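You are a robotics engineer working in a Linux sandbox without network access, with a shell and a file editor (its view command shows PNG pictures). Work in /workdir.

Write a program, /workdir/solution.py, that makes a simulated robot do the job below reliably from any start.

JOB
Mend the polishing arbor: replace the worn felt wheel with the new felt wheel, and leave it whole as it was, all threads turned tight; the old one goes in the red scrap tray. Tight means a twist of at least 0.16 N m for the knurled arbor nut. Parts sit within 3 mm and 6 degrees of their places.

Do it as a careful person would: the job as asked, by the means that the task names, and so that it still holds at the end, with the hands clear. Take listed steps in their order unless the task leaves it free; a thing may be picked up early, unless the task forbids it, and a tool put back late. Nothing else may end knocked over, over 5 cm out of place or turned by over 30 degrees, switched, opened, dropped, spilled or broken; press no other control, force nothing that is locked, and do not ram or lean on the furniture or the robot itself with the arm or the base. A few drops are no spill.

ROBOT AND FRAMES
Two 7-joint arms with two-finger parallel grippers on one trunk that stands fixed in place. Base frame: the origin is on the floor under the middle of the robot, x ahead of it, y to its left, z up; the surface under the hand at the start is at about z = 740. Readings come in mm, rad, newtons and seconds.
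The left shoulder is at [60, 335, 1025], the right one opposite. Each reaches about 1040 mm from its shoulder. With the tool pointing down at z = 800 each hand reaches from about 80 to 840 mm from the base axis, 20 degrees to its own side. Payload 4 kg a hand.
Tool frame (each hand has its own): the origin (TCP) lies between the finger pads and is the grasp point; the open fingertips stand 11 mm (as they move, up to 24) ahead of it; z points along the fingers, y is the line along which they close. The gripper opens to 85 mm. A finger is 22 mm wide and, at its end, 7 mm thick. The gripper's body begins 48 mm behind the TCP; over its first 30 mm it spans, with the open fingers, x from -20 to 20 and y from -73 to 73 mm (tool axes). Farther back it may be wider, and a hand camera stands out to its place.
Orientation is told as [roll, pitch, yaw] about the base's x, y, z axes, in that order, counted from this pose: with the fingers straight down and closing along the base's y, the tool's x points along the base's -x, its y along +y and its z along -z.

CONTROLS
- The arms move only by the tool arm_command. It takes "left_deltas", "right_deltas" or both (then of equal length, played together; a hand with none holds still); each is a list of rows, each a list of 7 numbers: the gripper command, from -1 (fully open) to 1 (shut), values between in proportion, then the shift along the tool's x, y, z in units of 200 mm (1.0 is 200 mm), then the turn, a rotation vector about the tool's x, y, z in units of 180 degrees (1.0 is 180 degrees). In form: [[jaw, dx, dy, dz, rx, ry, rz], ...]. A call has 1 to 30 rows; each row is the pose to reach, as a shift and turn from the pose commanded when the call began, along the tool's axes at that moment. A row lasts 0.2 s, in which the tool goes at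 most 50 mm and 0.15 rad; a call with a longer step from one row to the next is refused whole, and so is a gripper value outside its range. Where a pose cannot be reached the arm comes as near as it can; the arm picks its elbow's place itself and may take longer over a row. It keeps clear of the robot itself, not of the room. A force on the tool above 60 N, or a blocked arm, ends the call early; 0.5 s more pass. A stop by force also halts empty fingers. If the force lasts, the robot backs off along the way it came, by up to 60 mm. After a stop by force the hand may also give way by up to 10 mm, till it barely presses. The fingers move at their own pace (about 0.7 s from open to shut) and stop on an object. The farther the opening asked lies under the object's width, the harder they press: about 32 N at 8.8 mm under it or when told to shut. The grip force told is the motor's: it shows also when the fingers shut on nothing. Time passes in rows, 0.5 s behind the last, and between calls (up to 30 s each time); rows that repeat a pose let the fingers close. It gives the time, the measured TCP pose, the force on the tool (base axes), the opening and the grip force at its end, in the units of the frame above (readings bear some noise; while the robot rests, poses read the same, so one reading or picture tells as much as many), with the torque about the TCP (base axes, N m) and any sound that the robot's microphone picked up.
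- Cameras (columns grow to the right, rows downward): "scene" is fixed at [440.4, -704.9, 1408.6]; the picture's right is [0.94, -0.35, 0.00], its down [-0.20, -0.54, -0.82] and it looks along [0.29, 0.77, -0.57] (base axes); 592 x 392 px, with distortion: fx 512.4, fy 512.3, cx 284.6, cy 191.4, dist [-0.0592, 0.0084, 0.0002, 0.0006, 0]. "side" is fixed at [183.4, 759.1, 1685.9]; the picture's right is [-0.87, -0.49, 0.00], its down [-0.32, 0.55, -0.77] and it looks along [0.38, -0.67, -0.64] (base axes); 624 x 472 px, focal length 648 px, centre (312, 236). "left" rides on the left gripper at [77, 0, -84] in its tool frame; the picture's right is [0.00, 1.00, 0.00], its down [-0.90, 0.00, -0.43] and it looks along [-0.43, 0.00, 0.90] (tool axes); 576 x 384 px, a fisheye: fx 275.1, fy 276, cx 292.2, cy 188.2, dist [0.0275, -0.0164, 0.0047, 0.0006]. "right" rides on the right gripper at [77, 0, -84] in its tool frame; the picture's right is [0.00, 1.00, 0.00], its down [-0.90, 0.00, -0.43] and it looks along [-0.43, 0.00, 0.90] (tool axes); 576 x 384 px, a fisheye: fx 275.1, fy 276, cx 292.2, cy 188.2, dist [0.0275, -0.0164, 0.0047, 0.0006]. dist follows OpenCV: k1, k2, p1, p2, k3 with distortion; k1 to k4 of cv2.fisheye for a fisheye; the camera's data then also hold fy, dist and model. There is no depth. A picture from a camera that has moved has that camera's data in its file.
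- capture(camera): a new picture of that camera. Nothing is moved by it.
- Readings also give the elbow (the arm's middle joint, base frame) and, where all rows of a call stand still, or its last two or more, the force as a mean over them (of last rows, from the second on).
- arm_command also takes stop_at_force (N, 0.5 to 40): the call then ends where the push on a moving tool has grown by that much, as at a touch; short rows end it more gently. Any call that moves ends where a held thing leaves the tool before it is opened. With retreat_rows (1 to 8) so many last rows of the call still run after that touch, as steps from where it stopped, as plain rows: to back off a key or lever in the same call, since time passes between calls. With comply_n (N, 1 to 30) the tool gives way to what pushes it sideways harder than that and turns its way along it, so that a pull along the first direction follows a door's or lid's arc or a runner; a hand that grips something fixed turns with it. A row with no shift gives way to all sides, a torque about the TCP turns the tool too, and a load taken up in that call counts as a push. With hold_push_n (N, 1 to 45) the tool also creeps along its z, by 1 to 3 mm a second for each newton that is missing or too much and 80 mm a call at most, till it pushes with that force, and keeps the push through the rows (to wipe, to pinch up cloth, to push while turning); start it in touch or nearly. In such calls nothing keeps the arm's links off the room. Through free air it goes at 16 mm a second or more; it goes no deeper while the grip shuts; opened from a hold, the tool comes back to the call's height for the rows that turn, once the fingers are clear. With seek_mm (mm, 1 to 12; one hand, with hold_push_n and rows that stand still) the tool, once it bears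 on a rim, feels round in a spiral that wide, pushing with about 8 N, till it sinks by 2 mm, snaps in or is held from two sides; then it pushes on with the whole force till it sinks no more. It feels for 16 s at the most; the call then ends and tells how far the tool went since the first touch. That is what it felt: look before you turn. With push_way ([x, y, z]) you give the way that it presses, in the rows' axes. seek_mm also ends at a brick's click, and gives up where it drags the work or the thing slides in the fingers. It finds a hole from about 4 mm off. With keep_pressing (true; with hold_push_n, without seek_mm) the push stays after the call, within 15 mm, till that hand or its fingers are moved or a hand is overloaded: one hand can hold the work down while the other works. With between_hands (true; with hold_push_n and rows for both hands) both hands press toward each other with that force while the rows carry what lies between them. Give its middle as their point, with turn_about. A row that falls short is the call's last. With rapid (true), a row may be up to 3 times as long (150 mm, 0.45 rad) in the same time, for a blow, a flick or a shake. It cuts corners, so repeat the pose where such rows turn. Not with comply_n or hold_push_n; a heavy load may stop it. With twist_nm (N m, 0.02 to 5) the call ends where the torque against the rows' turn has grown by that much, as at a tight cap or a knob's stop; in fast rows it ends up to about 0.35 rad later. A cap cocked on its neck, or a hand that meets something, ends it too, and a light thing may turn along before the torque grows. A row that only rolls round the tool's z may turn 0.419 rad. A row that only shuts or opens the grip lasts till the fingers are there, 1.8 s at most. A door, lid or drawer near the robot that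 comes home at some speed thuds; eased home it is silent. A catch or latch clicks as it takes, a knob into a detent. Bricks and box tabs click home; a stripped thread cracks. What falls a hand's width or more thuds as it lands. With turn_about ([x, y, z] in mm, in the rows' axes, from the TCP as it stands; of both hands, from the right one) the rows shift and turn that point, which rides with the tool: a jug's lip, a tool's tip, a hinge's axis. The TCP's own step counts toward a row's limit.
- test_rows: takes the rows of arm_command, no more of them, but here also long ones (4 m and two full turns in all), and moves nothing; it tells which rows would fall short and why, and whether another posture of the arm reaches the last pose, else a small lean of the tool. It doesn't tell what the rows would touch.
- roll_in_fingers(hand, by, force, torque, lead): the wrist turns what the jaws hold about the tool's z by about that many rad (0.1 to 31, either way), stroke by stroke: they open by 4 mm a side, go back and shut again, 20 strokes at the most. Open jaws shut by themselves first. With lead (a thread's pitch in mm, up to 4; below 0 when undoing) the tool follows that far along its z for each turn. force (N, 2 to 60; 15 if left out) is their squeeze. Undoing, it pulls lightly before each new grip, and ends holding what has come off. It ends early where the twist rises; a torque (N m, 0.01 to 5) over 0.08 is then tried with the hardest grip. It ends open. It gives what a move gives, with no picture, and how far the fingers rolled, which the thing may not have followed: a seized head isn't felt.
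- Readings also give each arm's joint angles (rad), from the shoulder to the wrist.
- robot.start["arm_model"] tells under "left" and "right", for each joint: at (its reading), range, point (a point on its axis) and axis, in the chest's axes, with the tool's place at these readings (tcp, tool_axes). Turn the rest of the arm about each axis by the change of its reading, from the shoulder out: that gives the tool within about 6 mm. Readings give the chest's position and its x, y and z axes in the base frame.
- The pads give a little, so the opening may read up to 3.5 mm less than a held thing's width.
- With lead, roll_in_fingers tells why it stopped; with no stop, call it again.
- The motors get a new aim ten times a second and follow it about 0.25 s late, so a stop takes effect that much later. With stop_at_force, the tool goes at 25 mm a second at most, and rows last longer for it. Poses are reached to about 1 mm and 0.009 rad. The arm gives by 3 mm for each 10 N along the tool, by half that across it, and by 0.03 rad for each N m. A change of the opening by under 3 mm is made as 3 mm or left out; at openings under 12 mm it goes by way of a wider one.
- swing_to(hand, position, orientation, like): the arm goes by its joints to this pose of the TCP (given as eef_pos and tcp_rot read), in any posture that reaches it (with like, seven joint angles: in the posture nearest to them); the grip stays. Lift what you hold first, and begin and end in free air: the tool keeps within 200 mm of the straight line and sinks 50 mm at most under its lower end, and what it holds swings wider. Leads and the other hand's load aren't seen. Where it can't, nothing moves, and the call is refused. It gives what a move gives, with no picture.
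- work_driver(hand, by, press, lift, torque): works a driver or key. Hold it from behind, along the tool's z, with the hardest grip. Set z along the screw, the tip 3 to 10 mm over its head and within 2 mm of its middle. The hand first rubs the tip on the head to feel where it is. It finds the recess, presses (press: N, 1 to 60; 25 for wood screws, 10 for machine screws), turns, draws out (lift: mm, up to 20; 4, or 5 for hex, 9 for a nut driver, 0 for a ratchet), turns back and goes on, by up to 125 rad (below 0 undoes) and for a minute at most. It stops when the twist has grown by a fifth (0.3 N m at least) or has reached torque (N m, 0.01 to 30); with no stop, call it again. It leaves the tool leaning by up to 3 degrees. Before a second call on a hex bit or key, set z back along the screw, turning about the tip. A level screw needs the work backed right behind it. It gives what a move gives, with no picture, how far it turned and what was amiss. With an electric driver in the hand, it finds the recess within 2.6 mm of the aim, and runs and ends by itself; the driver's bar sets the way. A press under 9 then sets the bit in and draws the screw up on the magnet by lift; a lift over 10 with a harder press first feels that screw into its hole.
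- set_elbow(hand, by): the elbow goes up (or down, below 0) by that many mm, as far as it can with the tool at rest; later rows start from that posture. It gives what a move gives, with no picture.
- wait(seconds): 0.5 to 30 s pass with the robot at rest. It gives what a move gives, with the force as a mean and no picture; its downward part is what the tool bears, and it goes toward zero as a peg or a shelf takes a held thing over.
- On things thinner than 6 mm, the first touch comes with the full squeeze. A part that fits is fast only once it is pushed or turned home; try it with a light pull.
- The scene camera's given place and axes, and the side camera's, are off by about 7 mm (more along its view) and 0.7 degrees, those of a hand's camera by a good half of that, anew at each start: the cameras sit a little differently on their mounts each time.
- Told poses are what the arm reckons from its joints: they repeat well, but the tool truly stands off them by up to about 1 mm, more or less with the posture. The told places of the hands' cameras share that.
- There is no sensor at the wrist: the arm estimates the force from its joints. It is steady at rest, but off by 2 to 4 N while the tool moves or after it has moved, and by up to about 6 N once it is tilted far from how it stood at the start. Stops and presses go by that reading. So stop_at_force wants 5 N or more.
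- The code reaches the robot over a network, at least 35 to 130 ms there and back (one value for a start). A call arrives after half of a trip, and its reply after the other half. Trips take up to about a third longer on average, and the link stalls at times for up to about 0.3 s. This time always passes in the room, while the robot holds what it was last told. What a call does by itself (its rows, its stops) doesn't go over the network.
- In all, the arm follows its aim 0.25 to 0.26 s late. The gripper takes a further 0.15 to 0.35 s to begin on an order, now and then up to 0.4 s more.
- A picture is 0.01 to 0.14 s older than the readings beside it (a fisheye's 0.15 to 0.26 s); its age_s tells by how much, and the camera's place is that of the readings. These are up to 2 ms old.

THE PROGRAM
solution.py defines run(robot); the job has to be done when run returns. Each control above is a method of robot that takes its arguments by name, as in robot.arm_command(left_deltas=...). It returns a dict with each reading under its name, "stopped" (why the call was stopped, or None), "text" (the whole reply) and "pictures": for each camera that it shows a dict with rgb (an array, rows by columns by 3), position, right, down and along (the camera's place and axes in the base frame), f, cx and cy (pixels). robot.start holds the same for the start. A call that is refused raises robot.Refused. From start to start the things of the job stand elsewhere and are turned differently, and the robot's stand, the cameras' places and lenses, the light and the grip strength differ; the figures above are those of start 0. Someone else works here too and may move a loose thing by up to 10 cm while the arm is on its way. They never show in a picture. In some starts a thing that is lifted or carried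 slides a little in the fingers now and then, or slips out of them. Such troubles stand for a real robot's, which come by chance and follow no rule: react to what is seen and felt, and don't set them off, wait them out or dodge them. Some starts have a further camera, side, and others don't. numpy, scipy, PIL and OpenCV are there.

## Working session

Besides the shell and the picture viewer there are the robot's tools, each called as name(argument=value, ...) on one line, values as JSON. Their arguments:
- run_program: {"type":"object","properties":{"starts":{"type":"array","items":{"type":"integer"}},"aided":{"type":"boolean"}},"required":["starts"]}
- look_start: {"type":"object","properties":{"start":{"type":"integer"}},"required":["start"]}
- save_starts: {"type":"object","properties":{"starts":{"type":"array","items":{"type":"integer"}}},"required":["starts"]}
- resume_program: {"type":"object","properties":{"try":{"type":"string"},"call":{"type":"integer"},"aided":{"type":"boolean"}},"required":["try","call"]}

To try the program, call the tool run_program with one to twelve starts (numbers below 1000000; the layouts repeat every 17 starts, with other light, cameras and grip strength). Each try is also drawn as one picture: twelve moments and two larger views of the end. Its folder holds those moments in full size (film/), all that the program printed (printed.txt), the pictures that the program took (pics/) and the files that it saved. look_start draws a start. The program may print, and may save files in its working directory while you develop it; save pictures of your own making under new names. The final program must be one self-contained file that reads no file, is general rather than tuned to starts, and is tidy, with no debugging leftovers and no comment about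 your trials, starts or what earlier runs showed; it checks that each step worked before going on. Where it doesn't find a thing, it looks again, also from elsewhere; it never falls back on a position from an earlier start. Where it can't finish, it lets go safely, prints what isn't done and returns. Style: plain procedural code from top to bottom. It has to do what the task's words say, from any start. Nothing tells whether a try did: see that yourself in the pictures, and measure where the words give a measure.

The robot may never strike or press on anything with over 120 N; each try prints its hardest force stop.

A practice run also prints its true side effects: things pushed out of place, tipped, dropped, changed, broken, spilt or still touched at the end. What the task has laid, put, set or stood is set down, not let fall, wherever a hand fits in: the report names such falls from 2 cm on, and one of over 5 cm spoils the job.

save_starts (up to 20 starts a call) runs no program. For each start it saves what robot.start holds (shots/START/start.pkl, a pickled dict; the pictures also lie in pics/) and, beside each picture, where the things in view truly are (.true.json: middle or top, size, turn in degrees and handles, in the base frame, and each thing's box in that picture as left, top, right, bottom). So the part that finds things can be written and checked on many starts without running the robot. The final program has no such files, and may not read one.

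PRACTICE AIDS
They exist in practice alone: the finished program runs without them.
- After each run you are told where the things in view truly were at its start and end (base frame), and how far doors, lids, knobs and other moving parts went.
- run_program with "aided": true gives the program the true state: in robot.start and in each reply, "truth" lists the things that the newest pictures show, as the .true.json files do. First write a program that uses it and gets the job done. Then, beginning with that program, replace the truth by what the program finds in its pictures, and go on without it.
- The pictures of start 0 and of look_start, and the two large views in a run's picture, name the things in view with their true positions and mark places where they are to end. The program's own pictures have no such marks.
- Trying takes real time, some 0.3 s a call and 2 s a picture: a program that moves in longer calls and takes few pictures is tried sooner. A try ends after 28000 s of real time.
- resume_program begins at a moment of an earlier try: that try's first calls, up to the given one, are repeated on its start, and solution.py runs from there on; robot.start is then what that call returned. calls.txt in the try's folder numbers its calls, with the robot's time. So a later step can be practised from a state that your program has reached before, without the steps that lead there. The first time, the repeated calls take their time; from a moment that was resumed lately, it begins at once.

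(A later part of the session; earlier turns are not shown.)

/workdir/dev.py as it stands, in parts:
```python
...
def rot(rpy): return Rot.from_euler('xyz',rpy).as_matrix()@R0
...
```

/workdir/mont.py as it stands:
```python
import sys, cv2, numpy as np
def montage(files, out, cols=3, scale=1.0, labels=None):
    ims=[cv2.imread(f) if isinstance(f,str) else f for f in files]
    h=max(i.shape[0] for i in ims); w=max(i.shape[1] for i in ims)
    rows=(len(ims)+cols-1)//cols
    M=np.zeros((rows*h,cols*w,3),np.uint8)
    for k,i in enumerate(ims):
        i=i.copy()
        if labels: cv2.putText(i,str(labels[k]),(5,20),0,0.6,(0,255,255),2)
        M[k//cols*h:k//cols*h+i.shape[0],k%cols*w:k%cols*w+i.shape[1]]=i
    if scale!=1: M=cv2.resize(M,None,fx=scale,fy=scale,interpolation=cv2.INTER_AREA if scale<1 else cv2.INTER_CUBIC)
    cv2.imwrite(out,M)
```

resume_program(try="005_start1", call=161, aided=true)

```text
start 1: the program ran to its end; ended at 714 s after 74 calls; force stops 0; side effects: wj arbor nut is still touched; picture: runs/006_start1/film.png
truly, at the start (base frame, mm): sisal wheel middle [600.0, -100.0, 806.0], turned -90.0 degrees; new felt wheel middle [459.0, -137.0, 747.0], turned 71.0 degrees; cotton wheel middle [600.0, -100.0, 854.0], turned -90.0 degrees; arbor flange middle [600.0, -100.0, 865.0], turned -90.0 degrees; knurled arbor nut middle [600.0, -100.0, 879.0], turned -90.0 degrees; worn felt wheel middle [600.0, -100.0, 830.0], turned -90.0 degrees; red scrap tray top [640.0, 150.0, 744.0], turned -90.0 degrees
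truly, at the end (base frame, mm): sisal wheel middle [600.0, -100.0, 806.0], turned -90.0 degrees; new felt wheel middle [600.0, -100.0, 830.0], turned 71.0 degrees; arbor spacer middle [440.0, -258.0, 759.0], turned -90.0 degrees; cotton wheel middle [600.0, -100.0, 844.0], turned -94.0 degrees; arbor flange middle [600.0, -100.0, 855.0], turned -97.0 degrees; knurled arbor nut middle [600.0, -100.0, 879.0], turned 120.0 degrees; worn felt wheel middle [441.0, -258.0, 747.0], turned -90.0 degrees; red scrap tray top [640.0, 150.0, 744.0], turned -90.0 degrees; scrap tray middle [640.0, 150.0, 755.0], turned -90.0 degrees; leaflet middle [884.0, 8.0, 873.0], turned -69.0 degrees; steel test ball middle [492.0, 242.0, 752.0], turned -91.0 degrees; odds tin middle [492.0, 242.0, 749.0], turned -91.0 degrees
129.0 t0
0.02 3.051 [0.2, 0.26, 0.16] [0.23, -0.73, -0.2] 35.4 None [] 
0.02 3.032 [0.18, 0.49, 0.26] [1.69, -0.59, 0.3] 35.1 None [] 
0.02 3.014 [-0.02, 0.58, 0.19] [2.37, 0.81, -0.15] 35.3 None []       knurled arbor nut [600.0, -100.0, 879.0] y126.0 t0
0.02 2.99 [0.18, 0.55, 0.17] [2.83, -0.52, -0.34] 34.8 None [] 
0.02 2.972 [0.11, 0.67, 0.19] [3.79, 0.06, 0.01] 34.5 None [] 
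0.02 2.953 [0.33, 0.4, 0.13] [2.05, -2.04, -2.73] 34.8 None []       knurled arbor nut [600.0, -100.0, 879.0] y123.0 t0
0.03 2.922 [0.39, 0.47, 0.07] [2.1, -2.02, -0.48] 35.4 None [] 
0.03 2.896 [0.2, 0.33, 0.11] [1.89, -0.73, 0.27] 35.2 None [] 
0.03 2.869 [0.2, 0.38, 0.23] [2.04, -1.16, 0.3] 35.2 None []       knurled arbor nut [600.0, -100.0, 879.0] y120.0 t0
0.03 2.843 [0.07, 0.53, 0.48] [2.88, -0.45, -0.77] 35.5 None [] 
0.03 2.814 [0.29, 0.4, 0.55] [1.88, -2.23, -0.03] 35.0 None [] 
0.03 2.779 [0.16, 0.29, 0.42] [1.29, -1.35, 0.01] 35.9 None []       knurled arbor nut [600.0, -100.0, 879.0] y120.0 t0
0.03 2.749 [0.24, 0.56, 0.44] [2.41, -0.82, -1.44] 35.7 None [] 
0.03 2.718 [0.42, 0.53, 0.47] [2.02, -1.83, -1.58] 36.5 None [] 
0.03 2.686 [0.16, 0.33, 0.37] [-1.37, -0.1, -0.31] 36.1 None []       knurled arbor nut [600.0, -100.0, 879.0] y120.0 t0
0.03 2.651 [-0.06, 0.27, 0.41] [0.08, 0.49, -2.37] 35.8 None [] 
0.03 2.625 [0.23, 0.83, 0.27] [3.42, -0.61, -2.6] 36.4 None [] 
0.03 2.587 [0.2, 0.31, 0.27] [1.46, -0.99, -1.78] 35.7 None []       knurled arbor nut [600.0, -100.0, 879.0] y120.0 t0
0.03 2.559 [0.38, 0.21, 0.24] [-0.11, -2.42, -1.69] 35.9 None [] 
0.03 2.533 [0.24, 0.45, 0.19] [1.01, -1.58, -2.14] 35.7 None [] 
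0.03 2.499 [0.05, 0.33, 0.29] [0.68, 0.02, -3.01] 35.3 None []       knurled arbor nut [600.0, -100.0, 879.0] y120.0 t0
0.03 2.468 [0.02, 0.3, 0.25] [0.66, -0.3, -1.53] 35.7 None [] 
0.03 2.431 [0.23, 0.19, -0.06] [0.69, -4.14, -3.57] 35.5 None [] 
0.03 2.403 [0.34, 0.58, 0.01] [3.34, -4.14, -4.02] 35.3 None []       knurled arbor nut [600.0, -100.0, 879.0] y120.0 t0
0.03 2.384 [0.35, 0.44, 0.18] [1.16, -2.11, -2.83] 35.4 None [] 
0.03 2.356 [0.29, 0.49, 0.3] [2.15, -1.55, -3.84] 34.5 None [] 
0.03 2.328 [0.46, 0.18, 0.48] [-0.06, -2.78, -2.84] 34.7 None []       knurled arbor nut [600.0, -100.0, 879.0] y120.0 t0
0.03 2.302 [0.19, 0.22, 0.58] [0.02, -0.79, -3.57] 35.1 None [] 
0.03 2.269 [-0.01, 0.53, 0.41] [1.06, -1.15, -2.98] 35.5 None [] 
0.03 2.239 [0.16, 0.6, 0.43] [2.54, -0.88, -4.34] 35.2 None []       knurled arbor nut [600.0, -100.0, 879.0] y120.0 t0
```

```bash
cd /workdir; d=$(ls -d runs/* | tail -1); echo $d; cat $d/printed.txt | cut -c1-200 | sed 's/knurled arbor nut//; s/None//g; s/\[\]//' | head -90
```

```text
runs/006_start1
move [ 600. -100.  896.] 644.0 [600.3, -99.8, 896.1] [-0.003, 0.002, 2.941] F [0.6, -2.9, -0.5] T [0.55, 0.31, 0.06] o 50.0 0.2 
move [ 600. -100.  896.] 646.0 [600.2, -100.3, 896.0] [-0.002, 0.002, 2.939] F [0.8, -2.6, -0.6] T [0.53, 0.35, 0.05] o 33.1 35.3 
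-0.02 2.953 [0.51, 0.43, -0.27] [0.78, -2.03, 0.17] 35.2   
-0.02 2.972 [0.32, 0.67, -0.27] [2.65, -1.14, 0.79] 35.0   
-0.02 2.995 [0.31, 0.55, -0.33] [1.97, -1.3, 0.88] 34.8          [600.0, -100.0, 879.0] y124.0 t0
-0.02 3.012 [0.16, 0.43, -0.4] [1.22, -0.58, -0.58] 35.1   
-0.02 3.03 [0.36, 0.47, -0.32] [1.51, -1.53, 0.2] 34.9   
-0.02 3.055 [0.48, 0.3, -0.41] [0.48, -2.4, 0.16] 35.2          [600.0, -100.0, 879.0] y128.0 t0
-0.02 3.073 [0.3, 0.45, -0.48] [1.5, -0.69, 0.95] 35.1   
-0.02 3.092 [0.08, 0.55, -0.42] [2.09, 0.91, 2.72] 35.3   
-0.02 3.112 [0.48, 0.43, -0.38] [1.25, -2.0, -1.58] 35.2          [600.0, -100.0, 879.0] y131.0 t0
-0.02 3.131 [0.14, 0.44, -0.4] [1.04, -0.06, 0.17] 35.3   
-0.02 -3.129 [0.03, 0.51, -0.31] [1.13, 0.27, 0.63] 35.3   
-0.02 -3.108 [0.38, 0.52, -0.3] [1.37, -1.78, 1.85] 35.8          [600.0, -100.0, 879.0] y135.0 t0
-0.02 -3.087 [0.17, 0.46, -0.3] [1.71, -0.65, 0.44] 35.1   
-0.02 -3.066 [0.44, 0.45, -0.17] [1.38, -2.49, -0.71] 35.7   
-0.02 -3.042 [0.3, 0.44, -0.15] [1.21, -1.58, -0.92] 35.4          [600.0, -100.0, 879.0] y138.0 t0
0.02 -3.056 [0.19, 0.52, 0.2] [1.67, -0.87, -0.5] 35.6   
0.02 -3.077 [0.17, 0.22, 0.21] [1.01, -0.98, -1.22] 35.0   
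0.02 -3.093 [0.23, 0.44, 0.25] [2.07, -1.43, -1.54] 35.3          [600.0, -100.0, 879.0] y136.0 t0
0.02 -3.116 [0.17, 0.16, 0.17] [-0.23, -0.38, -0.24] 35.3   
0.02 -3.135 [0.15, 0.25, 0.19] [0.03, 0.11, 1.07] 35.6   
0.02 3.128 [0.02, 0.66, 0.11] [2.32, 0.73, -0.14] 35.4          [600.0, -100.0, 879.0] y132.0 t0
0.02 3.109 [0.19, 0.51, 0.16] [2.14, -0.37, 0.02] 35.6   
0.02 3.089 [0.13, 0.54, 0.15] [2.34, -0.07, -0.85] 34.8   
0.02 3.07 [0.14, 0.31, 0.25] [0.25, 0.02, -1.05] 35.1          [600.0, -100.0, 879.0] y129.0 t0
0.02 3.051 [0.2, 0.26, 0.16] [0.23, -0.73, -0.2] 35.4   
0.02 3.032 [0.18, 0.49, 0.26] [1.69, -0.59, 0.3] 35.1   
0.02 3.014 [-0.02, 0.58, 0.19] [2.37, 0.81, -0.15] 35.3          [600.0, -100.0, 879.0] y126.0 t0
0.02 2.99 [0.18, 0.55, 0.17] [2.83, -0.52, -0.34] 34.8   
0.02 2.972 [0.11, 0.67, 0.19] [3.79, 0.06, 0.01] 34.5   
0.02 2.953 [0.33, 0.4, 0.13] [2.05, -2.04, -2.73] 34.8          [600.0, -100.0, 879.0] y123.0 t0
0.03 2.922 [0.39, 0.47, 0.07] [2.1, -2.02, -0.48] 35.4   
0.03 2.896 [0.2, 0.33, 0.11] [1.89, -0.73, 0.27] 35.2   
0.03 2.869 [0.2, 0.38, 0.23] [2.04, -1.16, 0.3] 35.2          [600.0, -100.0, 879.0] y120.0 t0
0.03 2.843 [0.07, 0.53, 0.48] [2.88, -0.45, -0.77] 35.5   
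0.03 2.814 [0.29, 0.4, 0.55] [1.88, -2.23, -0.03] 35.0   
0.03 2.779 [0.16, 0.29, 0.42] [1.29, -1.35, 0.01] 35.9          [600.0, -100.0, 879.0] y120.0 t0
0.03 2.749 [0.24, 0.56, 0.44] [2.41, -0.82, -1.44] 35.7   
0.03 2.718 [0.42, 0.53, 0.47] [2.02, -1.83, -1.58] 36.5   
0.03 2.686 [0.16, 0.33, 0.37] [-1.37, -0.1, -0.31] 36.1          [600.0, -100.0, 879.0] y120.0 t0
0.03 2.651 [-0.06, 0.27, 0.41] [0.08, 0.49, -2.37] 35.8   
0.03 2.625 [0.23, 0.83, 0.27] [3.42, -0.61, -2.6] 36.4   
0.03 2.587 [0.2, 0.31, 0.27] [1.46, -0.99, -1.78] 35.7          [600.0, -100.0, 879.0] y120.0 t0
0.03 2.559 [0.38, 0.21, 0.24] [-0.11, -2.42, -1.69] 35.9   
0.03 2.533 [0.24, 0.45, 0.19] [1.01, -1.58, -2.14] 35.7   
0.03 2.499 [0.05, 0.33, 0.29] [0.68, 0.02, -3.01] 35.3          [600.0, -100.0, 879.0] y120.0 t0
0.03 2.468 [0.02, 0.3, 0.25] [0.66, -0.3, -1.53] 35.7   
0.03 2.431 [0.23, 0.19, -0.06] [0.69, -4.14, -3.57] 35.5   
0.03 2.403 [0.34, 0.58, 0.01] [3.34, -4.14, -4.02] 35.3          [600.0, -100.0, 879.0] y120.0 t0
0.03 2.384 [0.35, 0.44, 0.18] [1.16, -2.11, -2.83] 35.4   
0.03 2.356 [0.29, 0.49, 0.3] [2.15, -1.55, -3.84] 34.5   
0.03 2.328 [0.46, 0.18, 0.48] [-0.06, -2.78, -2.84] 34.7          [600.0, -100.0, 879.0] y120.0 t0
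0.03 2.302 [0.19, 0.22, 0.58] [0.02, -0.79, -3.57] 35.1   
0.03 2.269 [-0.01, 0.53, 0.41] [1.06, -1.15, -2.98] 35.5   
0.03 2.239 [0.16, 0.6, 0.43] [2.54, -0.88, -4.34] 35.2          [600.0, -100.0, 879.0] y120.0 t0
```

```bash
cd /workdir; cat > t1.py <<'E'
import pickle, json, glob, numpy as np, cv2
from dev import *
from mont import montage
np.set_printoptions(precision=3,suppress=True,linewidth=200)
for s in range(0,17,2):
    d=pickle.load(open(f'shots/{s}/start.pkl','rb'))
    for k in ('left','right'):
        c=d['pictures'][k]; R=rot(d[k+'_tcp_rot']); p=np.array(d[k+'_eef_pos'])
        print(s,k,R.T@(c['position']-p),R.T@c['right'],R.T@c['along'],c['f'],c['fy'],c['cx'],c['cy'],c['dist'],c['rgb'].shape)
def proj(c,P):
    Q=(P-c['position'])@np.array([c['right'],c['down'],c['along']]).T
    x=Q[:,:2]/Q[:,2:]; r2=(x**2).sum(1,keepdims=True)
    k=c.get('dist',[0,0]); x=x*(1+k[0]*r2+k[1]*r2**2)
    return x*c['f']+[c['cx'],c['cy']]
ims=[]
for s,k,cam in [(3,'left','scene'),(2,'right','scene'),(9,'left','scene'),(16,'right','scene'),(7,'right','scene'),(0,'left','side')]:
    d=pickle.load(open(f'shots/{s}/start.pkl','rb')); c=d['pictures'][cam]
    R=rot(d[k+'_tcp_rot']); p=np.array(d[k+'_eef_pos'])
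    im=cv2.resize(cv2.copyMakeBorder((255*(c['rgb'][:,:,::-1]/255)**0.6).astype(np.uint8),150,150,150,150,0),None,fx=2,fy=2,interpolation=cv2.INTER_CUBIC)
    def line(a,b,col):
        u=(proj(c,np.array([a,b],float)@R.T+p)+150)*2
        cv2.line(im,tuple(u[0].astype(int)),tuple(u[1].astype(int)),col,1,cv2.LINE_AA)
    for z in range(0,-251,-50): line([-100,0,z],[100,0,z],(0,0,255))
    for x in range(-100,101,50): line([x,0,0],[x,0,-250],(0,255,255) if x else (255,0,255))
    u=((proj(c,np.array([[0,0,-100.]])@R.T+p)+150)*2)[0].astype(int)
    ims.append(im[max(0,u[1]-250):u[1]+250,max(0,u[0]-250):u[0]+250])
montage(ims,'v/a.png',3)
E
python3 t1.py
```

```text
0 left [ 77.6    -0.969 -84.498] [ 0.     1.    -0.001] [-0.429  0.002  0.903] 275.1 276.0 292.2 188.2 [ 0.028 -0.016  0.005  0.001] (384, 576, 3)
0 right [ 76.1  -0.1 -85.1] [-0.001  1.    -0.001] [-0.429  0.     0.903] 275.1 276.0 292.2 188.2 [ 0.028 -0.016  0.005  0.001] (384, 576, 3)
2 left [ 76.7  -1.6 -84.3] [-0.001  1.    -0.   ] [-0.431  0.     0.902] 275.1 276.0 292.2 188.2 [ 0.028 -0.016  0.005  0.001] (384, 576, 3)
2 right [ 75.8   0.6 -85.5] [0.001 1.    0.001] [-0.432 -0.     0.902] 275.1 276.0 292.2 188.2 [ 0.028 -0.016  0.005  0.001] (384, 576, 3)
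4 left [ 75.7   0.6 -84.1] [ 0.001  1.    -0.   ] [-0.429  0.001  0.903] 275.1 276.0 292.2 188.2 [ 0.028 -0.016  0.005  0.001] (384, 576, 3)
4 right [ 78.101   0.358 -85.299] [0.001 1.    0.   ] [-0.43   0.     0.903] 275.1 276.0 292.2 188.2 [ 0.028 -0.016  0.005  0.001] (384, 576, 3)
6 left [ 77.031  -1.    -84.554] [-0.001  1.    -0.001] [-0.429  0.     0.903] 275.1 276.0 292.2 188.2 [ 0.028 -0.016  0.005  0.001] (384, 576, 3)
6 right [ 75.529   0.071 -85.551] [-0.002  1.    -0.001] [-0.43  -0.     0.903] 275.1 276.0 292.2 188.2 [ 0.028 -0.016  0.005  0.001] (384, 576, 3)
8 left [ 77.2   1.  -84.3] [ 0.     1.    -0.001] [-0.43   0.001  0.903] 275.1 276.0 292.2 188.2 [ 0.028 -0.016  0.005  0.001] (384, 576, 3)
8 right [ 77.599  -0.755 -85.1  ] [ 0.001  1.    -0.001] [-0.431  0.001  0.902] 275.1 276.0 292.2 188.2 [ 0.028 -0.016  0.005  0.001] (384, 576, 3)
10 left [ 77.901  -0.244 -84.4  ] [-0.001  1.    -0.002] [-0.431  0.002  0.903] 275.1 276.0 292.2 188.2 [ 0.028 -0.016  0.005  0.001] (384, 576, 3)
10 right [ 76.4  -1.1 -85.4] [ 0.     1.    -0.002] [-0.43   0.002  0.903] 275.1 276.0 292.2 188.2 [ 0.028 -0.016  0.005  0.001] (384, 576, 3)
12 left [ 77.238   1.213 -84.555] [ 0.001  1.    -0.001] [-0.43   0.001  0.903] 275.1 276.0 292.2 188.2 [ 0.028 -0.016  0.005  0.001] (384, 576, 3)
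12 right [ 77.4  -1.1 -85.6] [ 0.001  1.    -0.   ] [-0.431  0.001  0.902] 275.1 276.0 292.2 188.2 [ 0.028 -0.016  0.005  0.001] (384, 576, 3)
14 left [ 76.201   0.648 -84.2  ] [ 0.002  1.    -0.001] [-0.43   0.002  0.903] 275.1 276.0 292.2 188.2 [ 0.028 -0.016  0.005  0.001] (384, 576, 3)
14 right [ 77.829   0.144 -85.556] [ 0.001  1.    -0.   ] [-0.428  0.001  0.904] 275.1 276.0 292.2 188.2 [ 0.028 -0.016  0.005  0.001] (384, 576, 3)
16 left [ 77.369   1.4   -84.445] [ 0.001  1.    -0.001] [-0.431  0.001  0.903] 275.1 276.0 292.2 188.2 [ 0.028 -0.016  0.005  0.001] (384, 576, 3)
16 right [ 77.429  -1.086 -85.754] [ 0.001  1.    -0.001] [-0.43   0.001  0.903] 275.1 276.0 292.2 188.2 [ 0.028 -0.016  0.005  0.001] (384, 576, 3)
```

View /workdir/v/a.png

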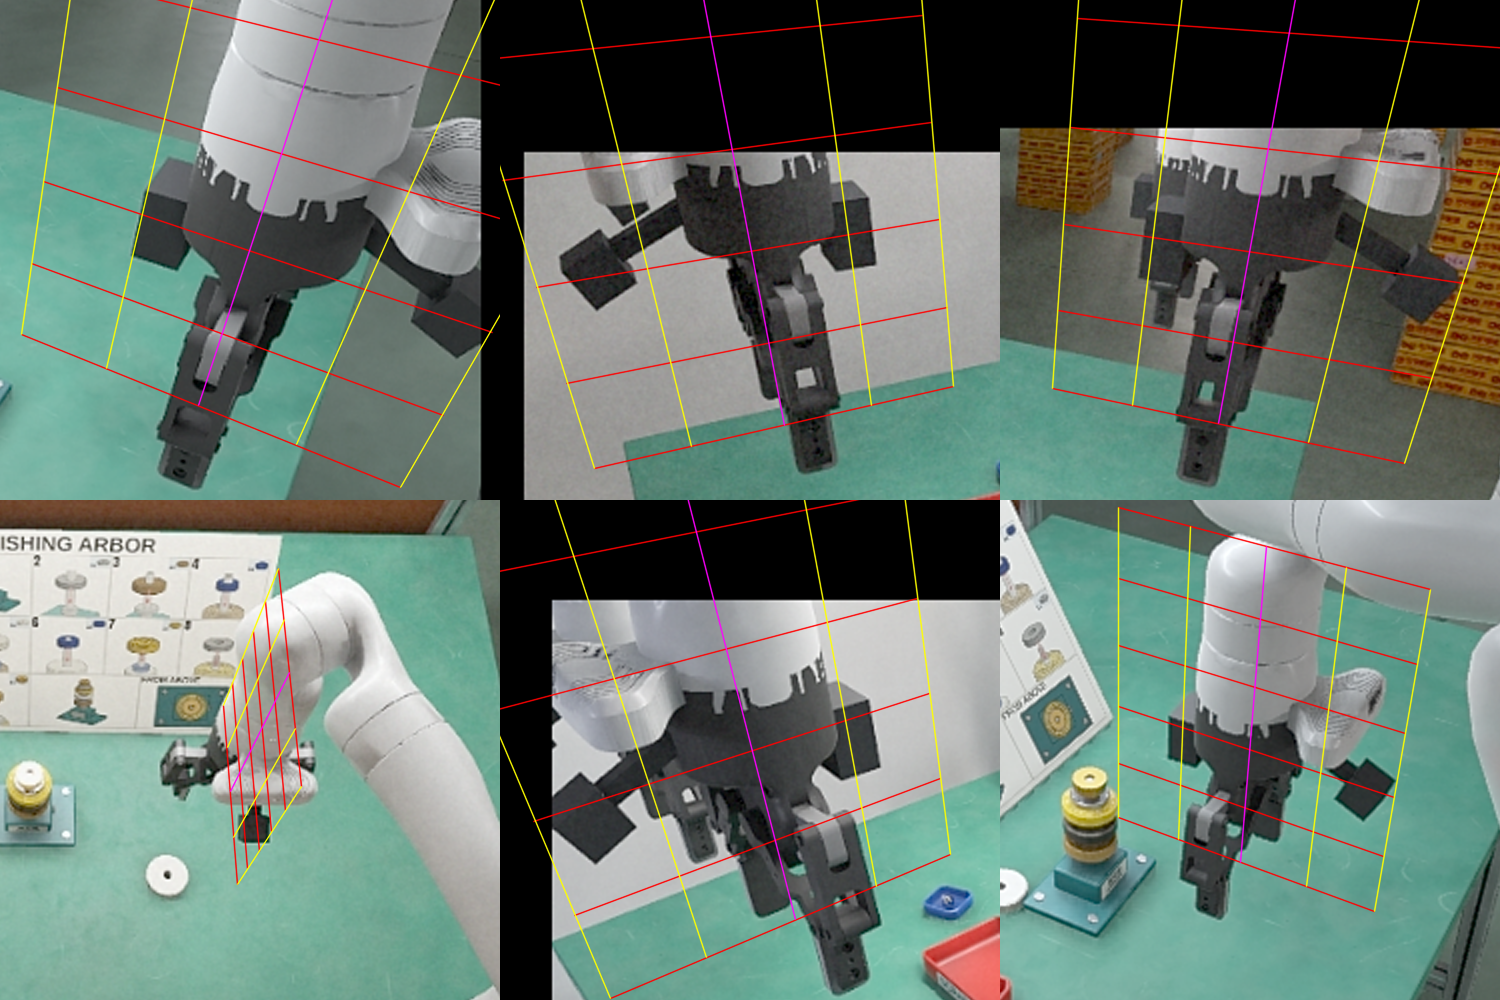

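```bash
cd /workdir; cat >> dev.py <<'E'
import pickle
class Rec:
    def __init__(s,robot): s.r=robot; s.start=robot.start; s.Refused=robot.Refused; s.log=[('start',{},robot.start)]
    def __getattr__(s,n):
        def f(**kw):
            r=getattr(s.r,n)(**kw); s.log.append((n,kw,r)); return r
        return f
    def save(s): pickle.dump(s.log,open('log.pkl','wb'))
def goto(robot,last,side,p,R,jaw=-1,hold=2):
    p0=np.array(last[side+'_eef_pos']); Rn=rot(last[side+'_tcp_rot'])
    d=Rn.T@(np.array(p)-p0); w=Rot.from_matrix(Rn.T@R).as_rotvec()
    n=int(max(1,np.ceil(np.linalg.norm(d)/40),np.ceil(np.linalg.norm(w)/0.13)))
    rows=[[jaw,*(d*k/n/200),*(w*k/n/np.pi)] for k in range(1,n+1)]
    rows+=[rows[-1]]*hold
    return robot.arm_command(**{side+'_deltas':rows})
E
cat > solution.py <<'E'
import sys; sys.path.insert(0,'/workdir')
from dev import *
def run(robot):
    robot=Rec(robot); r=robot.start
    T={t['name']:t for t in robot.start['truth']}
    a=np.array(T['knurled arbor nut']['centre'])
    for side,sg in (('left',1),('right',-1)):
        r=goto(robot,r,side,[400,sg*260,1080],rot([0,0,0])); robot.capture(camera=side)
    for side,sg in (('left',1),('right',-1)):
        r=goto(robot,r,side,[600,sg*200,1060],rot([0,0,0])); robot.capture(camera=side)
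        if side=='left': r=goto(robot,r,side,[360,400,1080],rot([0,0,0]))
    def view(dx,dy,z,yaw):
        nonlocal r
        r=goto(robot,r,'right',[a[0]+dx,a[1]+dy,z],rot([0,0,yaw])); robot.capture(camera='right')
        print(dx,dy,z,yaw,np.round(np.array(r['right_eef_pos'])-[a[0]+dx,a[1]+dy,z],1),r['right_tcp_rot'],r['right_joint angles'],r['stopped'])
    view(-30,-30,960,0); view(0,0,912,0); view(0,-50,915,0); view(-20,40,915,0); view(0,-20,930,-1.0)
    view(0,0,912,-1.57); view(-40,-10,915,-2.4); view(0,0,912,-3.14); view(-40,-20,960,-3.14); view(0,0,912,-1.57);view(0,0,912,0)
    robot.save()
E
```

```text
(no output)
```

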